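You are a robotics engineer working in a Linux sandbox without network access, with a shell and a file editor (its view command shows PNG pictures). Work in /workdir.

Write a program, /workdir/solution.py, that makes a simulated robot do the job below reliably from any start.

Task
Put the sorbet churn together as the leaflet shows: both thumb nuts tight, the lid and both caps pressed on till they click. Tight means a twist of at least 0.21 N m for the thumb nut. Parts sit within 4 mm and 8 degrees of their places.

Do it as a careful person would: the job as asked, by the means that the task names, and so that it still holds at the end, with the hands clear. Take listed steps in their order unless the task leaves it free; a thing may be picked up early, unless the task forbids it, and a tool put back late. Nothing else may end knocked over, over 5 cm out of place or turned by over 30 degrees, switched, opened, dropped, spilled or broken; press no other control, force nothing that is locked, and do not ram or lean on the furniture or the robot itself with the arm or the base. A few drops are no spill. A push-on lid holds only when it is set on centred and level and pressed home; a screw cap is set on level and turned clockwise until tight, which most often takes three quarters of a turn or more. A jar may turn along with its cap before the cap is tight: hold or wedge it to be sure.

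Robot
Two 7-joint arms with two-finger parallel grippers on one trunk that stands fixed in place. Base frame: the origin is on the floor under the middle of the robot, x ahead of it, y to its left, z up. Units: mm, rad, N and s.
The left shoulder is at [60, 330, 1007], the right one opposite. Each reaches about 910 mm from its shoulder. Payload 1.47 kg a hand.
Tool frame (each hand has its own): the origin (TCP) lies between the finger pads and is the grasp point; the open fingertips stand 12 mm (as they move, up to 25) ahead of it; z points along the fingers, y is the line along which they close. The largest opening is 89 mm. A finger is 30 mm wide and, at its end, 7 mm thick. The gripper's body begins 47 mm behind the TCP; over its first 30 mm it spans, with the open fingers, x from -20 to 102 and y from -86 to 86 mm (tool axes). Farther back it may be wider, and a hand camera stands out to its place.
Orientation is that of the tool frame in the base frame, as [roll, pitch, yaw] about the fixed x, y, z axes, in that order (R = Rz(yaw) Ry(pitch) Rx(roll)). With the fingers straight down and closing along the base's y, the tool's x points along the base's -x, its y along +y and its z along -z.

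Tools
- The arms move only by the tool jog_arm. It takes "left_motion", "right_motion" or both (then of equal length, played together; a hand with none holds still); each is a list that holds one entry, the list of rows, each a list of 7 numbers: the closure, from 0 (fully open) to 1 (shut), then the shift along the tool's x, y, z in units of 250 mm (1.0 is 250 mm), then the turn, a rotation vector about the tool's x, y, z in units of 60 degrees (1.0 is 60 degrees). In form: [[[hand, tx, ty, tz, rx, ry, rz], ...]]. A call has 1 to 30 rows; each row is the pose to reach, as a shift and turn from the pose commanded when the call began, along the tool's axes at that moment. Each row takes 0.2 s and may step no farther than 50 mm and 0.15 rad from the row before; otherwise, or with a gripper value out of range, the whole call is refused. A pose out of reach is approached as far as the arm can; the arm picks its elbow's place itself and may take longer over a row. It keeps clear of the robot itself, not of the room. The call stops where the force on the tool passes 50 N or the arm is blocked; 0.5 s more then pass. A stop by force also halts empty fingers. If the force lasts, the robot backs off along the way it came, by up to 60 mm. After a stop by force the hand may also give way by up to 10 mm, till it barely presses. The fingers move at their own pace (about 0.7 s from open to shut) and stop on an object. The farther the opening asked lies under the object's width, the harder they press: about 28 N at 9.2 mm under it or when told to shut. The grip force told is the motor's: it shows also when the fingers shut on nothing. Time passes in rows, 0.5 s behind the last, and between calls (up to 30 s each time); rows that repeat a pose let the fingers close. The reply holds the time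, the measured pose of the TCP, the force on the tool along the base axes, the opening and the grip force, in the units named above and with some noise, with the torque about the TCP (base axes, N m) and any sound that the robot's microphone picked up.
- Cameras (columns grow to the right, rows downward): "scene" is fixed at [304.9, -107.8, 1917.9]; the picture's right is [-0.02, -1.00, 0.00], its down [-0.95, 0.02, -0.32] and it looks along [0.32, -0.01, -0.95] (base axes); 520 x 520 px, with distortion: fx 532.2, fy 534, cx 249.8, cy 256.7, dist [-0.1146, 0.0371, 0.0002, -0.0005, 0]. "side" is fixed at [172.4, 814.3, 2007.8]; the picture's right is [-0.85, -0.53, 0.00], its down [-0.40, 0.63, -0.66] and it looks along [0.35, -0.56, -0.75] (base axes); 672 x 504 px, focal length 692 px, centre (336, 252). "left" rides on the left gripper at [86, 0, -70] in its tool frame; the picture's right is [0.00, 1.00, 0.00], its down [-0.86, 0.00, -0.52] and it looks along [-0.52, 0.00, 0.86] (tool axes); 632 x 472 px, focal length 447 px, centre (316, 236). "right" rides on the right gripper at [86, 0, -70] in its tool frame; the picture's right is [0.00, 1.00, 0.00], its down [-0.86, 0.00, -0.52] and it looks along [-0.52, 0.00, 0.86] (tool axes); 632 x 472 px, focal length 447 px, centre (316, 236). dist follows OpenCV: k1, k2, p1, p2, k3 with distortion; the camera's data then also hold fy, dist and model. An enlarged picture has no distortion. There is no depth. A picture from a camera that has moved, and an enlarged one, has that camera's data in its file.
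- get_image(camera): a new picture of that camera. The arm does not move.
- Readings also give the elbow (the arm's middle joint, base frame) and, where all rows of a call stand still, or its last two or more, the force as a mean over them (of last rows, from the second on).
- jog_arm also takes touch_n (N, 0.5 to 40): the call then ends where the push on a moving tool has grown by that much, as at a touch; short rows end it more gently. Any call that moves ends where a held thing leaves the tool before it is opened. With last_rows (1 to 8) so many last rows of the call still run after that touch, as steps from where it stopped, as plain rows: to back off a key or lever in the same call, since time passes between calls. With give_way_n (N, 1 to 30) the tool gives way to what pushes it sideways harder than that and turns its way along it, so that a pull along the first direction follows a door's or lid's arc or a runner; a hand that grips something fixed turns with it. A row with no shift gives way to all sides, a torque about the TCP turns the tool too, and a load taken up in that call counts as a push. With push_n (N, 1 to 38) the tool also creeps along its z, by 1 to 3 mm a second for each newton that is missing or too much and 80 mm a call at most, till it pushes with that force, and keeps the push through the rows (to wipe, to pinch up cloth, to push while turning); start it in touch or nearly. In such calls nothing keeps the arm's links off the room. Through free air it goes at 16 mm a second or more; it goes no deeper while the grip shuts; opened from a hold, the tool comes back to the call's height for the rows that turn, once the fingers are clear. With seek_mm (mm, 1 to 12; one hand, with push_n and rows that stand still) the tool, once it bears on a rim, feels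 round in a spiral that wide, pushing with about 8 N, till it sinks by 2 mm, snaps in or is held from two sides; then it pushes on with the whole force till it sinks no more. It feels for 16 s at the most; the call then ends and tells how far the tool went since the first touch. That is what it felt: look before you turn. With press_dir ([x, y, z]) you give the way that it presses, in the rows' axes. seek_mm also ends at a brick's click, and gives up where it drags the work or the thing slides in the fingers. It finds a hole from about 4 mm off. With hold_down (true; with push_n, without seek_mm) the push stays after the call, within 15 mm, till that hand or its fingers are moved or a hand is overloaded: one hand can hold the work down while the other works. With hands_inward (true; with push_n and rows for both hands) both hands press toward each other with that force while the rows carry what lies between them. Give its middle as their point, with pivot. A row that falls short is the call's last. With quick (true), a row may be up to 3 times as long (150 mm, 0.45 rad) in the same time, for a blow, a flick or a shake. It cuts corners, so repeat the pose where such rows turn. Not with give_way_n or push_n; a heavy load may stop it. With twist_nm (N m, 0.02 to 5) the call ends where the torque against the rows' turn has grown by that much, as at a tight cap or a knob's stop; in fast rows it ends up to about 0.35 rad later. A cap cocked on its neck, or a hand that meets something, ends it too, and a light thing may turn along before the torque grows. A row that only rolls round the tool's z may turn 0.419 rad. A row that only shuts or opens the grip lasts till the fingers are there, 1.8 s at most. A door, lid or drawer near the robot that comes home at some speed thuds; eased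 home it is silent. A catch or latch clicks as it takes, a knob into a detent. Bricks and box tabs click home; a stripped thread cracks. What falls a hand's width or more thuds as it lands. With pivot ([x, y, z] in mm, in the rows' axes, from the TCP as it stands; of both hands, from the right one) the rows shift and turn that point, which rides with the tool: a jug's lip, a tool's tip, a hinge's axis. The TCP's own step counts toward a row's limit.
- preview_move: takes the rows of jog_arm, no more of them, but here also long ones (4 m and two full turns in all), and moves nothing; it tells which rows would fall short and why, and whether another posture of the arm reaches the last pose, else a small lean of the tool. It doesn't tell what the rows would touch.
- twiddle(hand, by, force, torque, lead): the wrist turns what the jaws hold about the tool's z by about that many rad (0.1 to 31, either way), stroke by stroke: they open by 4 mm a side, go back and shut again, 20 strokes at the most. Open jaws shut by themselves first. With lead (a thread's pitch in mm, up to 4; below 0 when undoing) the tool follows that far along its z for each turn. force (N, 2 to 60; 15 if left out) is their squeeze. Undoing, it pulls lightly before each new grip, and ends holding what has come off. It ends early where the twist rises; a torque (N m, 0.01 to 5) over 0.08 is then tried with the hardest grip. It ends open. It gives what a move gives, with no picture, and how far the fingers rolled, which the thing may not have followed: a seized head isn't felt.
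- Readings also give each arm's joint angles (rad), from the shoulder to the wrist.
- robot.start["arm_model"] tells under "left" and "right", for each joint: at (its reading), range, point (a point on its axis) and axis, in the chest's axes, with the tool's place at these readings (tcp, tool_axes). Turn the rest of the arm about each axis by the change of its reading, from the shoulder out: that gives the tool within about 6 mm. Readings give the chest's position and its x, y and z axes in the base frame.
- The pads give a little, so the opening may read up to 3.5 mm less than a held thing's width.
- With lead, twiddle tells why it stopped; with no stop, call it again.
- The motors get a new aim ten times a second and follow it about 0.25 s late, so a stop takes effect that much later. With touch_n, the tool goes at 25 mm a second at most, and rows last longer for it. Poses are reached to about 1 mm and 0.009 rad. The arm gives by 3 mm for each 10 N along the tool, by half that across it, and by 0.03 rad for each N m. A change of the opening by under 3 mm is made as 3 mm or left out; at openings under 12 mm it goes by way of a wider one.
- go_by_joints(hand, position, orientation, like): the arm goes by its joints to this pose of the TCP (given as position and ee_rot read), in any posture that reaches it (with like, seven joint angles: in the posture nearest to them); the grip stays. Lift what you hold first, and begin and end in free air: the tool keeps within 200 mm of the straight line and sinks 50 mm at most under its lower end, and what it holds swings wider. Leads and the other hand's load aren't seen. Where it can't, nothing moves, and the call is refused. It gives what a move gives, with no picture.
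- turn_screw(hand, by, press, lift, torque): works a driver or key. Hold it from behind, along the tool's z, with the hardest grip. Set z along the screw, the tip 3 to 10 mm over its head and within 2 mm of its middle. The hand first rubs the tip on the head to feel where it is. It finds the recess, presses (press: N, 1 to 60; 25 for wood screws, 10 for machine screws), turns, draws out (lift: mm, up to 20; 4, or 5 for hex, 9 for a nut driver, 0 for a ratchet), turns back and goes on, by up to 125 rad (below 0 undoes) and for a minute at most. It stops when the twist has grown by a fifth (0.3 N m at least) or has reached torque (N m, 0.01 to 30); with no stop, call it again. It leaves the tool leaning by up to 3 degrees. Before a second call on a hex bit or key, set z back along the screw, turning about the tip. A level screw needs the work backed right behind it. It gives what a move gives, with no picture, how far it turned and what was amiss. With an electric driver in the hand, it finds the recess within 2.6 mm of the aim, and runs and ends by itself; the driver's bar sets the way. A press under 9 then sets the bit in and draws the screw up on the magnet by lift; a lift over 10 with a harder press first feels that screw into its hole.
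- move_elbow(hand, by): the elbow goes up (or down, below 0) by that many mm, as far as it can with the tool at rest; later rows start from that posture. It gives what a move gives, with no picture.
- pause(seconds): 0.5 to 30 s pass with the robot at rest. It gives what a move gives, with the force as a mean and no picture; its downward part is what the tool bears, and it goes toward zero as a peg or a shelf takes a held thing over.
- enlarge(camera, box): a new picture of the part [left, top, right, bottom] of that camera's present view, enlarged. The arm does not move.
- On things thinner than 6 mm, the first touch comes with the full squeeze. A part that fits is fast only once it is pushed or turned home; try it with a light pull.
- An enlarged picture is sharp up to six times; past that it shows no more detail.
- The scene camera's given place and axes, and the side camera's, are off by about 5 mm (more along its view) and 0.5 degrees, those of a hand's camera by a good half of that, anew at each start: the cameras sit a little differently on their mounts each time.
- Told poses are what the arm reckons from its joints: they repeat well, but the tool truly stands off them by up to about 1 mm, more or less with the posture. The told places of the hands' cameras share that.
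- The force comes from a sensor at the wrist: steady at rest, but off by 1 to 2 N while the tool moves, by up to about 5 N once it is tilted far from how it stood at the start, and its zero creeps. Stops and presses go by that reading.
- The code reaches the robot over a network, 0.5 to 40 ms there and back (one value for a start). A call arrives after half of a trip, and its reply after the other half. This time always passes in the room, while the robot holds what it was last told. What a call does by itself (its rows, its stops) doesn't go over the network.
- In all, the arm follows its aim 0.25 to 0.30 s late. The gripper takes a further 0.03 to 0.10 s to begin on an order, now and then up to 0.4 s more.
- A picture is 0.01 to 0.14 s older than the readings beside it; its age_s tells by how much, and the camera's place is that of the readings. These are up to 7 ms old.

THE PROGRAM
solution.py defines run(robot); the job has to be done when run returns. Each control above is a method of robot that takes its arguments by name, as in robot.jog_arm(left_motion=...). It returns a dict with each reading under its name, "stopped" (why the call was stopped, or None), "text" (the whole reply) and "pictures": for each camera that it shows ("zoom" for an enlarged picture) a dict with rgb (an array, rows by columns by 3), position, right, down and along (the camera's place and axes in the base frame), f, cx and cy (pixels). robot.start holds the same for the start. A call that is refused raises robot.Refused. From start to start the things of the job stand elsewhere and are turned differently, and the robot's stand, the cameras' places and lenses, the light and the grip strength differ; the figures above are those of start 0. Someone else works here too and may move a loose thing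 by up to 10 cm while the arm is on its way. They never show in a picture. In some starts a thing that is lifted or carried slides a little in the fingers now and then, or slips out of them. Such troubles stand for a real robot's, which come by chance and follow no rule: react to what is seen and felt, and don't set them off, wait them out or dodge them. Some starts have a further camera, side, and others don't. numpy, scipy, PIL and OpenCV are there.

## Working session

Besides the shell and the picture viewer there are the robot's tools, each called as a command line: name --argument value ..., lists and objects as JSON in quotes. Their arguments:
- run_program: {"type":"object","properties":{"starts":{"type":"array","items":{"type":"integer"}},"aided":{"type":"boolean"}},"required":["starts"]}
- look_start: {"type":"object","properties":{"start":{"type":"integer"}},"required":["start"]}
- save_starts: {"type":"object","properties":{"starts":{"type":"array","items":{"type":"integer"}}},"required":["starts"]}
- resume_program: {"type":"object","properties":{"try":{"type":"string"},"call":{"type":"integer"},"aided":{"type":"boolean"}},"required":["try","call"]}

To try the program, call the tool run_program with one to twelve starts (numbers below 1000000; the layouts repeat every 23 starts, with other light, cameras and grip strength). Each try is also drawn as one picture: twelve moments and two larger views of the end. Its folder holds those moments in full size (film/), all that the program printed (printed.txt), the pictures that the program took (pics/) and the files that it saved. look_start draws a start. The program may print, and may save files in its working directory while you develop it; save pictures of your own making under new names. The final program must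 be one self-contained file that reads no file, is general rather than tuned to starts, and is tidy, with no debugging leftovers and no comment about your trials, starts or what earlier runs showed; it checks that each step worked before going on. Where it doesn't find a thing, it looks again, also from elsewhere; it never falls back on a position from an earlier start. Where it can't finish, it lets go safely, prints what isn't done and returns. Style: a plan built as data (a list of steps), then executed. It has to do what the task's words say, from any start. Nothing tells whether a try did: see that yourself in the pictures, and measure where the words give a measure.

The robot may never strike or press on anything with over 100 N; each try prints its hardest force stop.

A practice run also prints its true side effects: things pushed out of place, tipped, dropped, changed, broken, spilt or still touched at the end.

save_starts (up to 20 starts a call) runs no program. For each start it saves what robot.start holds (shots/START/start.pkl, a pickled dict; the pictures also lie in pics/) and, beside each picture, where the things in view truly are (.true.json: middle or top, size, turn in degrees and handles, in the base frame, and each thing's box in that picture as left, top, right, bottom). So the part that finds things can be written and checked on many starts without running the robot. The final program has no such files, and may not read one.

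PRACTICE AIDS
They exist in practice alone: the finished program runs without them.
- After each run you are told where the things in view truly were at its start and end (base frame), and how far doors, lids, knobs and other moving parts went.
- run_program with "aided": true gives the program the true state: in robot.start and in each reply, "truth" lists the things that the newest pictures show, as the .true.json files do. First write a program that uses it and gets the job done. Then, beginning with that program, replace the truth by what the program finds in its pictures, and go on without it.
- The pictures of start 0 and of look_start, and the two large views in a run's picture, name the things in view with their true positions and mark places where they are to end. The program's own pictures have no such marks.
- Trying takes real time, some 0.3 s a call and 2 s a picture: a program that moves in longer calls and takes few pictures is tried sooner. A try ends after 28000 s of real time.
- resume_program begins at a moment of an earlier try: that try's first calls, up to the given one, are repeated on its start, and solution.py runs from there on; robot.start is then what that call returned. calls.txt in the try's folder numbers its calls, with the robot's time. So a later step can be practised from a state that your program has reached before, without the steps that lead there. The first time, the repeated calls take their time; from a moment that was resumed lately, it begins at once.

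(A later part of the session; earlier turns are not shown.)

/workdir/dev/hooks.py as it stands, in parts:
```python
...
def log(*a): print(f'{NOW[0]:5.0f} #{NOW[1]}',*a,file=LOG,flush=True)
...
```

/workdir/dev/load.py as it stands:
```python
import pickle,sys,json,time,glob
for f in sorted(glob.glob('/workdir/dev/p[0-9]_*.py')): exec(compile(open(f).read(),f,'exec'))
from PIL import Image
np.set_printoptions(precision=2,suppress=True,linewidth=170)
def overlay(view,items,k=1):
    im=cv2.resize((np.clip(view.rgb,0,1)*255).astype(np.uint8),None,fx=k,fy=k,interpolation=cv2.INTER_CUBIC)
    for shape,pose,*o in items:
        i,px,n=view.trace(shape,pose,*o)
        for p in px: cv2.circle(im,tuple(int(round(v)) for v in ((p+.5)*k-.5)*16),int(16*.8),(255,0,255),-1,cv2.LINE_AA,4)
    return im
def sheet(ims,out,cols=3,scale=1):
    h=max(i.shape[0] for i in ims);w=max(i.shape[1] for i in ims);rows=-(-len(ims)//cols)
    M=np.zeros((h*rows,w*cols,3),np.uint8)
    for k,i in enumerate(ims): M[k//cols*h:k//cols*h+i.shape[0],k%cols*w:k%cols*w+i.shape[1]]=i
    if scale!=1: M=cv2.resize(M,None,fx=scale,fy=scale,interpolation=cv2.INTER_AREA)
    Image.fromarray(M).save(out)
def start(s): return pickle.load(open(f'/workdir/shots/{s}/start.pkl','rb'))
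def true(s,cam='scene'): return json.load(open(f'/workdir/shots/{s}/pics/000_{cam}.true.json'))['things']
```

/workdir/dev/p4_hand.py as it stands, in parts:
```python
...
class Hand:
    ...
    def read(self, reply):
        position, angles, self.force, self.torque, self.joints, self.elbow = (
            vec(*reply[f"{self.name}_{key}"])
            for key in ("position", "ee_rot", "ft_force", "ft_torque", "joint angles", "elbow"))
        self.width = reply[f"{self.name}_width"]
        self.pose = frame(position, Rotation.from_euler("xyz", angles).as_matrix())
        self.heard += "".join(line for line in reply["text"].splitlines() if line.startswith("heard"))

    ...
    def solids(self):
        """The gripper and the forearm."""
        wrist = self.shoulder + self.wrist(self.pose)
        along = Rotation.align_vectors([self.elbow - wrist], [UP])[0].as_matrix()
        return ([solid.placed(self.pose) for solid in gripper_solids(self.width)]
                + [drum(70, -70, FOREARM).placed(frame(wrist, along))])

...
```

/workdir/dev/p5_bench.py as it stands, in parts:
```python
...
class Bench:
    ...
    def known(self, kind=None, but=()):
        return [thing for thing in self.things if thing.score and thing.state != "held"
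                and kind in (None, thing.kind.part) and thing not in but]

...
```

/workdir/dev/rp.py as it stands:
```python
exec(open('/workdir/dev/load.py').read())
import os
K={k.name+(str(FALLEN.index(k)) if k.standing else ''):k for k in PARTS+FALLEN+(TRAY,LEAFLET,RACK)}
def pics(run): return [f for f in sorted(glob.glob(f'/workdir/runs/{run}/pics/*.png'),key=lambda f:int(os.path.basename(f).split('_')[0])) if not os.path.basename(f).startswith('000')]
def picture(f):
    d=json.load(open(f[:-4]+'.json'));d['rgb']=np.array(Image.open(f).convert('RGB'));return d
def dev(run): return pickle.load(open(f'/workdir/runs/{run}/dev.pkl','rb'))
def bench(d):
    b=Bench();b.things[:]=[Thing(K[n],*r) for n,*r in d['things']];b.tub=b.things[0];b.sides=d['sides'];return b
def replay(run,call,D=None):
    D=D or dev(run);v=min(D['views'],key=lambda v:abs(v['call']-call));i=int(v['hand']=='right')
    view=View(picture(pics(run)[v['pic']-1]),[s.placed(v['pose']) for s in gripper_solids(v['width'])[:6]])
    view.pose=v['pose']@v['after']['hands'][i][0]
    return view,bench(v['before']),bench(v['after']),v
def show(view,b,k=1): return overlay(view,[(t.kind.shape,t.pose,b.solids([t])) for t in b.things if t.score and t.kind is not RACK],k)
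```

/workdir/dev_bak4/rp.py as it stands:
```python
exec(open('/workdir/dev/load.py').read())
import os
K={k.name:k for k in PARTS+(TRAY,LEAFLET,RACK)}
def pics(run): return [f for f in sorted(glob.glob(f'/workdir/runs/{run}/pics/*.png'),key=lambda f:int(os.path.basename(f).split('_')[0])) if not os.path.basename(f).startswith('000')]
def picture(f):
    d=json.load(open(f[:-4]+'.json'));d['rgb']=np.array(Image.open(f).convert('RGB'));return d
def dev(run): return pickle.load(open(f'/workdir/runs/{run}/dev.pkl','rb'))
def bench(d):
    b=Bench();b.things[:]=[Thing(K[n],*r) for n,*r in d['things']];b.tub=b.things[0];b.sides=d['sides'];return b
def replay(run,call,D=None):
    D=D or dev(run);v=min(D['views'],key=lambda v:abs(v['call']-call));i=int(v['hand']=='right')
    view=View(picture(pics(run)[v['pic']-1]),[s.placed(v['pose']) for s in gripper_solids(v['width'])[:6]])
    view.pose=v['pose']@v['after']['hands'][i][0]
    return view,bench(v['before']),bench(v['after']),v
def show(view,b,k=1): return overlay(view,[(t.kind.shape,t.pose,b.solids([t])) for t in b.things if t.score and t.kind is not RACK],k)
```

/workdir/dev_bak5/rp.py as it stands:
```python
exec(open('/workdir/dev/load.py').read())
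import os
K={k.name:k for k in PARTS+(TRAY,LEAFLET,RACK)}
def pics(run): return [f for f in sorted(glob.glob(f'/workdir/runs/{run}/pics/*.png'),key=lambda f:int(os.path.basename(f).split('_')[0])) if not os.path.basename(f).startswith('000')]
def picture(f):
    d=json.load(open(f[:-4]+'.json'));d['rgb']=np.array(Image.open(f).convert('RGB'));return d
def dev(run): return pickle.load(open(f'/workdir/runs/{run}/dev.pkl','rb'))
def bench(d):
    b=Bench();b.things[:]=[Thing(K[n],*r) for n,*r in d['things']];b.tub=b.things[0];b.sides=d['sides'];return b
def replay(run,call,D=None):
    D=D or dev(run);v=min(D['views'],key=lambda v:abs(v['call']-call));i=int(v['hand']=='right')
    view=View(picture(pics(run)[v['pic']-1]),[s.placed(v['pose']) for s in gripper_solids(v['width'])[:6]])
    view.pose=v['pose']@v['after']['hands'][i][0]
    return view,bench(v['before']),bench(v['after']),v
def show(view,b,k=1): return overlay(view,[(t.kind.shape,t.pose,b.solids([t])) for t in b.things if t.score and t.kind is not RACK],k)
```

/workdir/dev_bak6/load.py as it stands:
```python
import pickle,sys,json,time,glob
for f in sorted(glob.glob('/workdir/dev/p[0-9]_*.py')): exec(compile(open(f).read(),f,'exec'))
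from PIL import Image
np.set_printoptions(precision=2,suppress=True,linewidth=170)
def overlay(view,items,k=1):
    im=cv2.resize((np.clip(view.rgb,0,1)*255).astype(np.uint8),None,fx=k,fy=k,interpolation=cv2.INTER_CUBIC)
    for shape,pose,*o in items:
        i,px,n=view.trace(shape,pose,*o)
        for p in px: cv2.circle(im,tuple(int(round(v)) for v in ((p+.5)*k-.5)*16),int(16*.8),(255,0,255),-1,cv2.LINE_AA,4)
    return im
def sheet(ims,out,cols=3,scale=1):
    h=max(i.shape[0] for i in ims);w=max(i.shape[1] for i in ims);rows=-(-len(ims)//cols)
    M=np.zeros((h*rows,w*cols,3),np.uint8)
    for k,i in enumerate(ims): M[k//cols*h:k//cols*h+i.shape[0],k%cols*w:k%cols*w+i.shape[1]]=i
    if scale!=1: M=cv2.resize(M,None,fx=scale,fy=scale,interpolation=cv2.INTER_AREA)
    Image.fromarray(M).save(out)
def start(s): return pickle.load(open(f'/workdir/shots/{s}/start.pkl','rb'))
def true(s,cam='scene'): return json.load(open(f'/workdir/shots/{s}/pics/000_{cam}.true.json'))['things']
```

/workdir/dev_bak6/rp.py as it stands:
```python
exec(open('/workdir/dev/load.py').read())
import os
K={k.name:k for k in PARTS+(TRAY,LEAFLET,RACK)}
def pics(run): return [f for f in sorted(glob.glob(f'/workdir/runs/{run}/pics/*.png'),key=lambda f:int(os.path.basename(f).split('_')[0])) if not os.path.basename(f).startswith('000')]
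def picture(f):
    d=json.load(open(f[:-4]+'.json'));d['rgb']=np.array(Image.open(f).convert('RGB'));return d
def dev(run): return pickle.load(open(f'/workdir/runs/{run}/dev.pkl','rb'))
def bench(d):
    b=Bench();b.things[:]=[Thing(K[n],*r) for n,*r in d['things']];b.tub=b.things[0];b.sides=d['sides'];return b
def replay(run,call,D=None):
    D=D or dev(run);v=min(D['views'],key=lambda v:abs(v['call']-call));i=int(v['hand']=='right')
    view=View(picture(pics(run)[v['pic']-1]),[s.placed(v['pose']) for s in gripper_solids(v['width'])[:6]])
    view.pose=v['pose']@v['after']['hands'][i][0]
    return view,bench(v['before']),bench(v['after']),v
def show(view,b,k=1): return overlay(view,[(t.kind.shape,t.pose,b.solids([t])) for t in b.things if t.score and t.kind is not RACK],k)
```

run_program --starts '[92,94,98,99,100,103]' --aided true

```text
start 92: the program crashed; ended at 880 s after 341 calls; force stops 0; side effects: churn crank is still touched; picture: runs/025_start92/film.png
truly, at the start (base frame, mm): churn tub middle [627.0, -128.0, 818.0], turned -148.0 degrees; steel canister middle [749.0, -482.0, 794.0], turned -94.0 degrees; freezer pack middle [645.0, -314.0, 790.0], turned -4.0 degrees; freezer pack middle [642.0, -364.0, 790.0], turned -4.0 degrees; freezer pack middle [639.0, -414.0, 790.0], turned -4.0 degrees; freezer pack middle [635.0, -464.0, 790.0], turned -4.0 degrees; churn paddle middle [758.0, -357.0, 821.0], turned -94.0 degrees; cross bar middle [770.0, 160.0, 750.0], turned -90.0 degrees; crank middle [598.0, 121.0, 772.0], turned -115.0 degrees; wooden grip middle [678.0, 125.0, 762.0], turned 126.0 degrees; canister lid middle [657.0, 259.0, 755.0], turned 63.0 degrees; thumb nut middle [710.0, 170.0, 751.0],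 turned -90.0 degrees; thumb nut middle [852.0, 209.0, 747.0], turned -135.0 degrees; red hub cap middle [710.0, 52.0, 751.0], turned -90.0 degrees; green grip cap middle [648.0, 65.0, 751.0], turned -90.0 degrees; baking tray middle [703.0, -418.0, 753.0], turned -94.0 degrees
truly, at the end (base frame, mm): churn tub middle [610.0, -117.0, 818.0], turned -90.0 degrees; steel canister middle [610.0, -117.0, 804.0], turned -63.0 degrees; freezer pack middle [646.0, -319.0, 790.0], turned -4.0 degrees; freezer pack middle [643.0, -359.0, 790.0], turned -4.0 degrees; freezer pack middle [621.0, -414.0, 787.0], turned -9.0 degrees; freezer pack middle [570.0, -244.0, 754.0], turned -114.0 degrees; churn paddle middle [791.0, -338.0, 821.0], turned -49.0 degrees; cross bar middle [770.0, 160.0, 750.0], turned -90.0 degrees; crank middle [597.0, 121.0, 802.0], turned -115.0 degrees; wooden grip middle [678.0, 125.0, 762.0], turned 126.0 degrees; canister lid middle [657.0, 259.0, 755.0], turned 63.0 degrees; thumb nut middle [710.0, 170.0, 751.0], turned -90.0 degrees; thumb nut middle [852.0, 209.0, 747.0], turned -135.0 degrees; red hub cap middle [710.0, 52.0, 751.0], turned -90.0 degrees; green grip cap middle [648.0, 65.0, 751.0], turned -90.0 degrees; baking tray middle [688.0, 170.0, 746.0], turned -90.0 degrees
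canister into the tub: the fingers met something beside the canister
freezer pack 1 into its slot: the freezer pack can't be gripped where it stands
freezer pack 1 into its slot: the freezer pack can't be gripped where it stands
freezer pack 1 into its slot: the freezer pack can't be gripped where it stands
Traceback (most recent call last):
  File "solution.py", line 2310, in run
    _run2(robot)
    ~~~~~^^^^^^^
  File "solution.py", line 2265, in run
    else: _run(Spy(robot))
          ~~~~^^^^^^^^^^^^
  File "solution.py", line 2160, in run
    if not attempt(job, *step):
           ~~~~~~~^^^^^^^^^^^^
  File "solution.py", line 2309, in attempt
    def attempt(job,*a): _a(job,*a,tries=1 if a[0].startswith('drop') else 3);return True
                         ~~^^^^^^^^^^^^^^^^^^^^^^^^^^^^^^^^^^^^^^^^^^^^^^^^^^
  File "solution.py", line 2252, in attempt
    STATES[NOW[1]]=(name,snapshot(job));log(name.upper(),f'(real {time.time()-T0:.0f}s cpu {time.process_time():.0f})');return _attempt(job,name,getattr(Job,action.__name__),*a,**k)
                                                                                                                               ~~~~~~~~^^^^^^^^^^^^^^^^^^^^^^^^^^^^^^^^^^^^^^^^^^^^^^
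  File "solution.py", line 2150, in attempt
    if succeeds(name, action, job, *arguments):
       ~~~~~~~~^^^^^^^^^^^^^^^^^^^^^^^^^^^^^^^
  File "solution.py", line 2140, in succeeds
    action(*arguments)
    ~~~~~~^^^^^^^^^^^^
  File "solution.py", line 2277, in drop
    p=spots[0][:3,3];goal=tool_pose(p,hand.azimuth(spots[0])+70*hand.side,lean+18)
      ~~~~~^^^
IndexError: list index out of range

start 94: the program ran to its end; ended at 943 s after 425 calls; force stops 0; side effects: none; picture: runs/025_start94/film.png
truly, at the start (base frame, mm): churn tub middle [648.0, -65.0, 818.0], turned -179.0 degrees; steel canister middle [730.0, -415.0, 794.0], turned -89.0 degrees; freezer pack middle [613.0, -257.0, 790.0], turned 1.0 degrees; freezer pack middle [613.0, -307.0, 790.0], turned 1.0 degrees; freezer pack middle [614.0, -357.0, 790.0], turned 1.0 degrees; freezer pack middle [615.0, -406.0, 790.0], turned 1.0 degrees; churn paddle middle [728.0, -290.0, 821.0], turned -89.0 degrees; cross bar middle [770.0, 210.0, 750.0], turned -90.0 degrees; crank middle [600.0, 250.0, 772.0], turned -94.0 degrees; wooden grip middle [671.0, 238.0, 762.0], turned 102.0 degrees; canister lid middle [680.0, 310.0, 755.0], turned -90.0 degrees; thumb nut middle [585.0, 343.0, 751.0], turned -147.0 degrees; thumb nut middle [854.0, 263.0, 747.0], turned -23.0 degrees; red hub cap middle [710.0, 102.0, 751.0], turned -90.0 degrees; green grip cap middle [648.0, 115.0, 751.0], turned -90.0 degrees
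truly, at the end (base frame, mm): churn tub middle [646.0, -67.0, 818.0], turned 111.0 degrees; steel canister middle [646.0, -66.0, 804.0], turned -36.0 degrees; freezer pack middle [717.0, -243.0, 757.0], turned 62.0 degrees; freezer pack middle [613.0, -307.0, 790.0], turned 1.0 degrees; freezer pack middle [614.0, -357.0, 790.0], turned 1.0 degrees; freezer pack middle [611.0, -164.0, 747.0], turned -119.0 degrees; churn paddle middle [745.0, -304.0, 821.0], turned -112.0 degrees; cross bar middle [770.0, 210.0, 750.0], turned -90.0 degrees; crank middle [600.0, 250.0, 772.0], turned -94.0 degrees; wooden grip middle [662.0, 169.0, 762.0], turned 100.0 degrees; canister lid middle [680.0, 310.0, 755.0], turned -90.0 degrees; thumb nut middle [585.0, 343.0, 751.0], turned -147.0 degrees; thumb nut middle [854.0, 263.0, 747.0], turned -23.0 degrees; red hub cap middle [710.0, 102.0, 751.0], turned -90.0 degrees; green grip cap middle [648.0, 115.0, 751.0], turned -90.0 degrees
freezer pack 1 into its slot: the freezer pack can't be gripped where it stands
freezer pack 1 into its slot: the freezer pack can't be gripped where it stands
freezer pack 1 into its slot: the freezer pack can't be gripped where it stands
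freezer pack 2 into its slot: the freezer pack can't be gripped where it stands
freezer pack 2 into its slot: the freezer pack can't be gripped where it stands
freezer pack 2 into its slot: the freezer pack can't be gripped where it stands
drop wooden grip: stopped in row 21 (left hand): the arm was blocked (hand on something outside); the commanded pose is now the measured one
The churn is put together.

start 98: the program crashed; ended at 851 s after 382 calls; force stops 0; side effects: churn grip is still touched; picture: runs/025_start98/film.png
truly, at the start (base frame, mm): churn tub middle [644.0, -13.0, 818.0], turned 27.0 degrees; steel canister middle [813.0, -380.0, 794.0], turned -65.0 degrees; freezer pack middle [641.0, -285.0, 790.0], turned 25.0 degrees; freezer pack middle [662.0, -330.0, 790.0], turned 25.0 degrees; freezer pack middle [683.0, -375.0, 790.0], turned 25.0 degrees; freezer pack middle [705.0, -420.0, 790.0], turned 25.0 degrees; churn paddle middle [760.0, -267.0, 821.0], turned -65.0 degrees; cross bar middle [770.0, 260.0, 750.0], turned -90.0 degrees; crank middle [596.0, 246.0, 772.0], turned -90.0 degrees; wooden grip middle [820.0, 297.0, 758.0], turned -80.0 degrees; canister lid middle [660.0, 362.0, 755.0], turned -94.0 degrees; thumb nut middle [770.0, 398.0, 751.0], turned -60.0 degrees; thumb nut middle [698.0, 235.0, 751.0], turned 135.0 degrees; red hub cap middle [710.0, 152.0, 751.0], turned -90.0 degrees; green grip cap middle [648.0, 165.0, 751.0], turned -90.0 degrees
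truly, at the end (base frame, mm): churn tub middle [640.0, -27.0, 818.0], turned 88.0 degrees; steel canister middle [640.0, -26.0, 804.0], turned 9.0 degrees; freezer pack middle [643.0, -289.0, 790.0], turned 25.0 degrees; freezer pack middle [652.0, -247.0, 764.0], turned -65.0 degrees; freezer pack middle [603.0, 14.0, 800.0], turned -137.0 degrees; freezer pack middle [705.0, -139.0, 747.0], turned 118.0 degrees; churn paddle middle [760.0, -267.0, 821.0], turned -65.0 degrees; cross bar middle [770.0, 260.0, 750.0], turned -90.0 degrees; crank middle [596.0, 246.0, 772.0], turned -90.0 degrees; wooden grip middle [821.0, 297.0, 788.0], turned -80.0 degrees; canister lid middle [660.0, 362.0, 755.0], turned -94.0 degrees; thumb nut middle [770.0, 398.0, 751.0], turned -60.0 degrees; thumb nut middle [698.0, 235.0, 751.0], turned 135.0 degrees; red hub cap middle [710.0, 152.0, 751.0], turned -90.0 degrees; green grip cap middle [648.0, 165.0, 751.0], turned -90.0 degrees; baking tray middle [688.0, 270.0, 746.0], turned -90.0 degrees
freezer pack 2 into its slot: the freezer pack can't be gripped where it stands
freezer pack 2 into its slot: the freezer pack can't be gripped where it stands
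freezer pack 2 into its slot: the freezer pack can't be gripped where it stands
Traceback (most recent call last):
  File "solution.py", line 2310, in run
    _run2(robot)
    ~~~~~^^^^^^^
  File "solution.py", line 2265, in run
    else: _run(Spy(robot))
          ~~~~^^^^^^^^^^^^
  File "solution.py", line 2160, in run
    if not attempt(job, *step):
           ~~~~~~~^^^^^^^^^^^^
  File "solution.py", line 2309, in attempt
    def attempt(job,*a): _a(job,*a,tries=1 if a[0].startswith('drop') else 3);return True
                         ~~^^^^^^^^^^^^^^^^^^^^^^^^^^^^^^^^^^^^^^^^^^^^^^^^^^
  File "solution.py", line 2252, in attempt
    STATES[NOW[1]]=(name,snapshot(job));log(name.upper(),f'(real {time.time()-T0:.0f}s cpu {time.process_time():.0f})');return _attempt(job,name,getattr(Job,action.__name__),*a,**k)
                                                                                                                               ~~~~~~~~^^^^^^^^^^^^^^^^^^^^^^^^^^^^^^^^^^^^^^^^^^^^^^
  File "solution.py", line 2150, in attempt
    if succeeds(name, action, job, *arguments):
       ~~~~~~~~^^^^^^^^^^^^^^^^^^^^^^^^^^^^^^^
  File "solution.py", line 2140, in succeeds
    action(*arguments)
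    ~~~~~~^^^^^^^^^^^^
  File "solution.py", line 2277, in drop
    p=spots[0][:3,3];goal=tool_pose(p,hand.azimuth(spots[0])+70*hand.side,lean+18)
      ~~~~~^^^
IndexError: list index out of range

start 99: the program ran to its end; ended at 818 s after 334 calls; force stops 0; side effects: none; picture: runs/025_start99/film.png
truly, at the start (base frame, mm): churn tub middle [679.0, -69.0, 818.0], turned 9.0 degrees; steel canister middle [750.0, -437.0, 794.0], turned -79.0 degrees; freezer pack middle [607.0, -301.0, 790.0], turned 11.0 degrees; freezer pack middle [616.0, -350.0, 790.0], turned 11.0 degrees; freezer pack middle [625.0, -400.0, 790.0], turned 11.0 degrees; freezer pack middle [635.0, -449.0, 790.0], turned 11.0 degrees; churn paddle middle [726.0, -314.0, 821.0], turned -79.0 degrees; cross bar middle [770.0, 210.0, 750.0], turned -90.0 degrees; crank middle [609.0, 221.0, 772.0], turned 89.0 degrees; wooden grip middle [819.0, 294.0, 758.0], turned -119.0 degrees; canister lid middle [680.0, 310.0, 755.0], turned -90.0 degrees; thumb nut middle [589.0, 297.0, 751.0], turned -90.0 degrees; thumb nut middle [715.0, 177.0, 751.0], turned 1.0 degrees; red hub cap middle [710.0, 102.0, 751.0], turned -90.0 degrees; green grip cap middle [648.0, 115.0, 751.0], turned -90.0 degrees
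truly, at the end (base frame, mm): churn tub middle [664.0, -76.0, 818.0], turned -73.0 degrees; steel canister middle [692.0, -252.0, 790.0], turned -117.0 degrees; freezer pack middle [605.0, -302.0, 790.0], turned 10.0 degrees; freezer pack middle [616.0, -350.0, 790.0], turned 11.0 degrees; freezer pack middle [616.0, -50.0, 800.0], turned 60.0 degrees; freezer pack middle [646.0, -266.0, 765.0], turned 37.0 degrees; churn paddle middle [741.0, -316.0, 821.0], turned -108.0 degrees; cross bar middle [770.0, 210.0, 750.0], turned -90.0 degrees; crank middle [657.0, 223.0, 772.0], turned 47.0 degrees; wooden grip middle [819.0, 294.0, 758.0], turned -119.0 degrees; canister lid middle [681.0, 312.0, 755.0], turned -90.0 degrees; thumb nut middle [589.0, 297.0, 751.0], turned -90.0 degrees; thumb nut middle [715.0, 177.0, 751.0], turned 1.0 degrees; red hub cap middle [710.0, 102.0, 751.0], turned -90.0 degrees; green grip cap middle [648.0, 115.0, 751.0], turned -90.0 degrees
draw the tub within reach: the fingers met something beside the tub
canister into the tub: the canister can't be gripped where it stands
canister into the tub: the canister can't be gripped where it stands
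canister into the tub: the canister can't be gripped where it stands
The churn is put together.

start 100: the program crashed; ended at 963 s after 447 calls; force stops 0; side effects: churn grip is still touched; picture: runs/025_start100/film.png
truly, at the start (base frame, mm): churn tub middle [702.0, -26.0, 818.0], turned -171.0 degrees; steel canister middle [725.0, -400.0, 794.0], turned -100.0 degrees; freezer pack middle [638.0, -223.0, 790.0], turned -10.0 degrees; freezer pack middle [630.0, -272.0, 790.0], turned -10.0 degrees; freezer pack middle [622.0, -322.0, 790.0], turned -10.0 degrees; freezer pack middle [614.0, -371.0, 790.0], turned -10.0 degrees; churn paddle middle [746.0, -277.0, 821.0], turned -100.0 degrees; cross bar middle [770.0, 260.0, 750.0], turned -90.0 degrees; crank middle [596.0, 246.0, 772.0], turned -90.0 degrees; wooden grip middle [848.0, 211.0, 758.0], turned 104.0 degrees; canister lid middle [672.0, 298.0, 755.0], turned -177.0 degrees; thumb nut middle [842.0, 265.0, 747.0], turned -73.0 degrees; thumb nut middle [636.0, 389.0, 751.0], turned 52.0 degrees; red hub cap middle [710.0, 152.0, 751.0], turned -90.0 degrees; green grip cap middle [648.0, 165.0, 751.0], turned -90.0 degrees
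truly, at the end (base frame, mm): churn tub middle [660.0, -28.0, 818.0], turned -92.0 degrees; steel canister middle [661.0, -28.0, 804.0], turned -43.0 degrees; freezer pack middle [726.0, -137.0, 786.0], turned 3.0 degrees; freezer pack middle [623.0, 12.0, 800.0], turned -137.0 degrees; freezer pack middle [589.0, -127.0, 753.0], turned 53.0 degrees; freezer pack middle [614.0, -371.0, 790.0], turned -10.0 degrees; churn paddle middle [746.0, -277.0, 821.0], turned -100.0 degrees; cross bar middle [770.0, 260.0, 750.0], turned -90.0 degrees; crank middle [596.0, 246.0, 772.0], turned -90.0 degrees; wooden grip middle [848.0, 211.0, 788.0], turned 104.0 degrees; canister lid middle [672.0, 298.0, 755.0], turned -177.0 degrees; thumb nut middle [842.0, 265.0, 747.0], turned -73.0 degrees; thumb nut middle [636.0, 389.0, 751.0], turned 52.0 degrees; red hub cap middle [710.0, 152.0, 751.0], turned -90.0 degrees; green grip cap middle [648.0, 165.0, 751.0], turned -90.0 degrees; leaflet middle [1010.0, 237.0, 873.0], turned -99.0 degrees
freezer pack 1 into its slot: the freezer pack does not go in
freezer pack 2 into its slot: the freezer pack can't be gripped where it stands
freezer pack 2 into its slot: the freezer pack can't be gripped where it stands
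freezer pack 2 into its slot: the freezer pack can't be gripped where it stands
Traceback (most recent call last):
  File "solution.py", line 2310, in run
    _run2(robot)
    ~~~~~^^^^^^^
  File "solution.py", line 2265, in run
    else: _run(Spy(robot))
          ~~~~^^^^^^^^^^^^
  File "solution.py", line 2160, in run
    if not attempt(job, *step):
           ~~~~~~~^^^^^^^^^^^^
  File "solution.py", line 2309, in attempt
    def attempt(job,*a): _a(job,*a,tries=1 if a[0].startswith('drop') else 3);return True
                         ~~^^^^^^^^^^^^^^^^^^^^^^^^^^^^^^^^^^^^^^^^^^^^^^^^^^
  File "solution.py", line 2252, in attempt
    STATES[NOW[1]]=(name,snapshot(job));log(name.upper(),f'(real {time.time()-T0:.0f}s cpu {time.process_time():.0f})');return _attempt(job,name,getattr(Job,action.__name__),*a,**k)
                                                                                                                               ~~~~~~~~^^^^^^^^^^^^^^^^^^^^^^^^^^^^^^^^^^^^^^^^^^^^^^
  File "solution.py", line 2150, in attempt
    if succeeds(name, action, job, *arguments):
       ~~~~~~~~^^^^^^^^^^^^^^^^^^^^^^^^^^^^^^^
  File "solution.py", line 2140, in succeeds
    action(*arguments)
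    ~~~~~~^^^^^^^^^^^^
  File "solution.py", line 2277, in drop
    p=spots[0][:3,3];goal=tool_pose(p,hand.azimuth(spots[0])+70*hand.side,lean+18)
      ~~~~~^^^
IndexError: list index out of range

start 103: the program ran to its end; ended at 1148 s after 452 calls; force stops 0; side effects: none; picture: runs/025_start103/film.png
truly, at the start (base frame, mm): churn tub middle [595.0, -118.0, 818.0], turned -98.0 degrees; steel canister middle [820.0, -474.0, 794.0], turned -65.0 degrees; freezer pack middle [648.0, -378.0, 790.0], turned 25.0 degrees; freezer pack middle [669.0, -423.0, 790.0], turned 25.0 degrees; freezer pack middle [690.0, -469.0, 790.0], turned 25.0 degrees; freezer pack middle [711.0, -514.0, 790.0], turned 25.0 degrees; churn paddle middle [767.0, -361.0, 821.0], turned -65.0 degrees; cross bar middle [770.0, 160.0, 750.0], turned -90.0 degrees; crank middle [611.0, 138.0, 772.0], turned 86.0 degrees; wooden grip middle [671.0, 181.0, 762.0], turned -175.0 degrees; canister lid middle [680.0, 260.0, 755.0], turned -90.0 degrees; thumb nut middle [832.0, 143.0, 747.0], turned -40.0 degrees; thumb nut middle [588.0, 210.0, 751.0], turned -11.0 degrees; red hub cap middle [710.0, 52.0, 751.0], turned -90.0 degrees; green grip cap middle [648.0, 65.0, 751.0], turned -90.0 degrees; baking tray middle [688.0, 170.0, 746.0], turned -90.0 degrees
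truly, at the end (base frame, mm): churn tub middle [595.0, -118.0, 818.0], turned -98.0 degrees; steel canister middle [707.0, -190.0, 779.0], turned 0.0 degrees; freezer pack middle [562.0, -74.0, 800.0], turned -144.0 degrees; freezer pack middle [669.0, -423.0, 790.0], turned 25.0 degrees; freezer pack middle [690.0, -469.0, 790.0], turned 25.0 degrees; freezer pack middle [594.0, -105.0, 797.0], turned -175.0 degrees; churn paddle middle [767.0, -361.0, 821.0], turned -65.0 degrees; cross bar middle [770.0, 160.0, 750.0], turned -90.0 degrees; crank middle [655.0, 110.0, 772.0], turned 0.0 degrees; wooden grip middle [671.0, 181.0, 762.0], turned -174.0 degrees; canister lid middle [680.0, 260.0, 755.0], turned -90.0 degrees; thumb nut middle [832.0, 143.0, 747.0], turned -40.0 degrees; thumb nut middle [588.0, 210.0, 751.0], turned -11.0 degrees; red hub cap middle [710.0, 52.0, 751.0], turned -90.0 degrees; green grip cap middle [648.0, 65.0, 751.0], turned -90.0 degrees
canister into the tub: the arm fell short
backing off: the arm fell short
backing off: the arm fell short
canister into the tub: the canister can't be gripped where it stands
canister into the tub: the canister can't be gripped where it stands
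drop crank: the hand touched something on its way
The churn is put together.
```

```bash
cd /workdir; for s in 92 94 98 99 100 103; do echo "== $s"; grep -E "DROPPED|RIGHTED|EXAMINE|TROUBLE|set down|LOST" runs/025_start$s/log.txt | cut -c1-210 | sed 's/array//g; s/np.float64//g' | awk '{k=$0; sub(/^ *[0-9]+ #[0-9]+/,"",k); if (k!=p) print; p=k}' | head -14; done
```

```text
== 92
  228 #98 DROPPED [(([ 772., -387.,  798.]), 6)]
  254 #112       LOST ['paddle']
  390 #141    TROUBLE the fingers met something beside the canister
  564 #228 DROPPED [(([ 646., -319.,  790.]), 9), (([ 643., -359.,  790.]), 9), (([ 621., -414.,  787.]), 65), (([ 570., -244.,  754.]), 80)]
  630 #250       LOST ['freezer pack']
  644 #258       EXAMINE 1s freezer pack0 0.96 True [0.96, 0.58, 0.96] [ 570.  -244.   746.9] True err[-1.1  0.8 -0.2] yaw-0.7 T80/83
  662 #266    TROUBLE the freezer pack can't be gripped where it stands
== 94
  290 #136 DROPPED [(([ 613., -257.,  790.]), 0), (([ 613., -307.,  790.]), 0), (([ 614., -357.,  790.]), 0), (([ 612., -164.,  747.]), 90)]
  381 #174       EXAMINE 1s freezer pack0 0.96 True [1.0, 0.89, 0.87] [ 612.1 -165.2  740.4] True err[-0.1 -0.6  0.4] yaw-0.4 T90/90
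  381 #174    TROUBLE the freezer pack can't be gripped where it stands
  531 #241       EXAMINE 1s freezer pack0 0.96 True [0.95, 0.83, 0.74] [ 614.1 -162.7  739.2] True err[-0.  -0.5 -1.4] yaw1.7 T90/86
  577 #270 DROPPED [(([ 717., -243.,  757.]), 91), (([ 613., -307.,  790.]), 0), (([ 614., -357.,  790.]), 0), (([ 611., -164.,  747.]), 90)]
  583 #274       LOST ['paddle']
  618 #295    TROUBLE the freezer pack can't be gripped where it stands
  673 #310       LOST ['freezer pack']
  744 #334       EXAMINE 1s freezer pack0 0.94 True [0.93, 0.95, 0.76] [ 717.2 -243.2  750.1] True err[-0.1 -0.   0.1] yaw0.1 T91/91
  744 #334    TROUBLE the freezer pack can't be gripped where it stands
  872 #387    TROUBLE stopped in row 21 (left hand): the arm was blocked (hand on something outside); the commanded pose is now the measured one
  898 #399    set down [658.7 169.8 840. ] h-15 t12 [ 0.1  0.5  0.2  1.8 -0.2  0.6  0.1]
  943 #425 RIGHTED [(([662., 169., 762.]), 0)]
== 98
  301 #140 DROPPED [(([ 641., -285.,  790.]), 0), (([ 662., -330.,  790.]), 0), (([ 683., -375.,  790.]), 0), (([ 660., -163.,  786.]), 0)]
  469 #218 DROPPED [(([ 643., -289.,  790.]), 9), (([ 652., -247.,  764.]), 90), (([603.,  14., 800.]), 0), (([ 705., -139.,  747.]), 90)]
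  475 #222       LOST ['freezer pack']
  551 #248       EXAMINE 1s freezer pack0 1.00 True [0.88, 0.57, 0.94] [ 705.3 -138.3  740. ] False err[0.7 0.9 0. ] yaw0.3 T90/90
  561 #256       EXAMINE 1s freezer pack0 0.78 False [1.0, 0.27, (0.55)] [ 652.6 -246.   743.9] True err[  2.1  -1.9 -13.9] yaw3.7 T90/94
  581 #268       EXAMINE 1s freezer pack0 0.88 False [1.0, 0.57, (0.1)] [ 652.  -246.7  742.3] True err[  1.3  -1.5 -15. ] yaw1.3 T90/91
  581 #268    TROUBLE the freezer pack can't be gripped where it stands
  636 #295       LOST ['freezer pack']
  682 #306       EXAMINE 1s freezer pack0 0.99 True [0.64, 0.76, 0.65] [ 705.2 -138.9  740. ] False err[0.6 0.3 0. ] yaw0.1 T90/90
  710 #321       EXAMINE 1s freezer pack0 0.99 True [1.0, 0.19, 1.0] [ 705.  -137.3  739.3] True err[ 0.6  1.5 -0.7] yaw0.7 T90/90
  721 #329       EXAMINE 1s freezer pack0 0.82 True [1.0, 0.81, 0.43] [ 653.3 -249.6  756.6] True err[-0.5  2.3 -2.8] yaw0.5 T90/90
  721 #329    TROUBLE the freezer pack can't be gripped where it stands
  819 #365       LOST ['wooden grip']
== 99
  168 #60    TROUBLE the fingers met something beside the tub
  287 #126 DROPPED [(([ 690., -254.,  789.]), 82)]
  369 #152       EXAMINE 3s canister1 0.87 True [0.82, 0.85, 0.45] [ 686.4 -250.8  748.9] True err[-0.4 -0.4 -0.4] T82/83
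  369 #152    TROUBLE the canister can't be gripped where it stands
  574 #228 DROPPED [(([ 605., -302.,  790.]), 0), (([ 616., -350.,  790.]), 0), (([ 625., -400.,  790.]), 0), (([ 646., -266.,  765.]), 82)]
  745 #309 DROPPED [(([657., 223., 772.]), 0)]
  818 #334 RIGHTED [(([657., 223., 772.]), 0)]
== 100
  281 #130 DROPPED [(([ 649., -142.,  786.]), 12), (([ 630., -272.,  790.]), 0), (([ 622., -322.,  790.]), 0), (([ 614., -371.,  790.]), 0)]
  502 #263    TROUBLE the freezer pack does not go in
  530 #273    set down [ 719.5 -140.1  896.5] h89 t36 [-0.2  0.8  0.4  1.2  0.4  1.1 -1.6]
  702 #354 DROPPED [(([ 726., -137.,  786.]), 0), (([623.,  12., 800.]), 0), (([ 589., -127.,  753.]), 90), (([ 614., -371.,  790.]), 0)]
  778 #380       EXAMINE 1s freezer pack0 0.94 True [0.99, 0.85, 0.95] [ 587.7 -129.1  747.3] True err[0.1 0.8 0.5] yaw-0.5 T90/89
  778 #380    TROUBLE the freezer pack can't be gripped where it stands
== 103
  189 #72 DROPPED [(([ 791., -118.,  780.]), 90)]
  316 #114       EXAMINE 3s canister1 0.82 True [0.77, 0.6, 0.52] [ 790.1 -118.2  740. ] False err[-0.9 -0.2  0. ] T90/90
  353 #134    TROUBLE the arm fell short
  382 #146    TROUBLE the canister can't be gripped where it stands
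  415 #162       LOST ['canister']
  504 #185       EXAMINE 3s canister1 0.71 False [0.71, 0.56, 0.5] [ 731.9 -129.8  736.2] True err[-2.8  1.  -3.9] T90/94
  578 #209       EXAMINE 3s canister1 0.91 False [0.75, 0.3, 0.07] [ 476.5 -260.2  748.5] True err[-272.9 -128.     6.5] T90/91
  608 #222       EXAMINE 2s canister1 0.77 False [0.63, 0.28, 0.64] [ 937.2 -148.3  732.3] True err[199.4  -3.4  -9.6] T90/95
  642 #236       EXAMINE 3s canister1 0.82 True [0.69, 0.61, 0.65] [ 737.1 -132.7  740. ] False err[0.1 0.3 0. ] T90/90
  722 #264    set down [ 719.8 -204.6  870. ] h91 t12 [-0.3  0.9  0.6  1.2 -0.3  1.1 -1.3]
  740 #272    TROUBLE the canister can't be gripped where it stands
  808 #306 DROPPED [(([ 648., -378.,  790.]), 0), (([ 669., -423.,  790.]), 0), (([ 690., -469.,  790.]), 0), (([ 593., -102.,  798.]), 26)]
  898 #339       LOST ['freezer pack']
 1000 #393    TROUBLE the hand touched something on its way
```

```bash
cd /workdir/dev; cat > t.py <<'E'
exec(open('rp.py').read())
import re
ims=[]
for s in (92,94,98,99,100,103):
    run=f'025_start{s}';D=dev(run)
    calls=[int(re.match(r'\s*\d+ #(\d+)',l).group(1)) for l in open(f'/workdir/runs/{run}/log.txt') if 'EXAMINE' in l and 'True [' in l]
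    for c in (calls[:1]+calls[-1:]):
        i=min(range(len(D['views'])),key=lambda i:abs(D['views'][i]['call']-c))
        view,b0,b1,v=replay(run,D['views'][i-2]['call'],D)
        b=bench(D['views'][min(i+1,len(D['views'])-1)]['before'])
        im=overlay(view,[(t.kind.shape,t.pose,b.solids([t])) for t in b.known() if t.kind.standing]);cv2.putText(im,f'{s} #{c}',(5,25),0,.8,(255,255,0),2);ims.append(im)
sheet(ims,'t.png',4,.6)
E
python3 t.py
```

```text
(no output)
```

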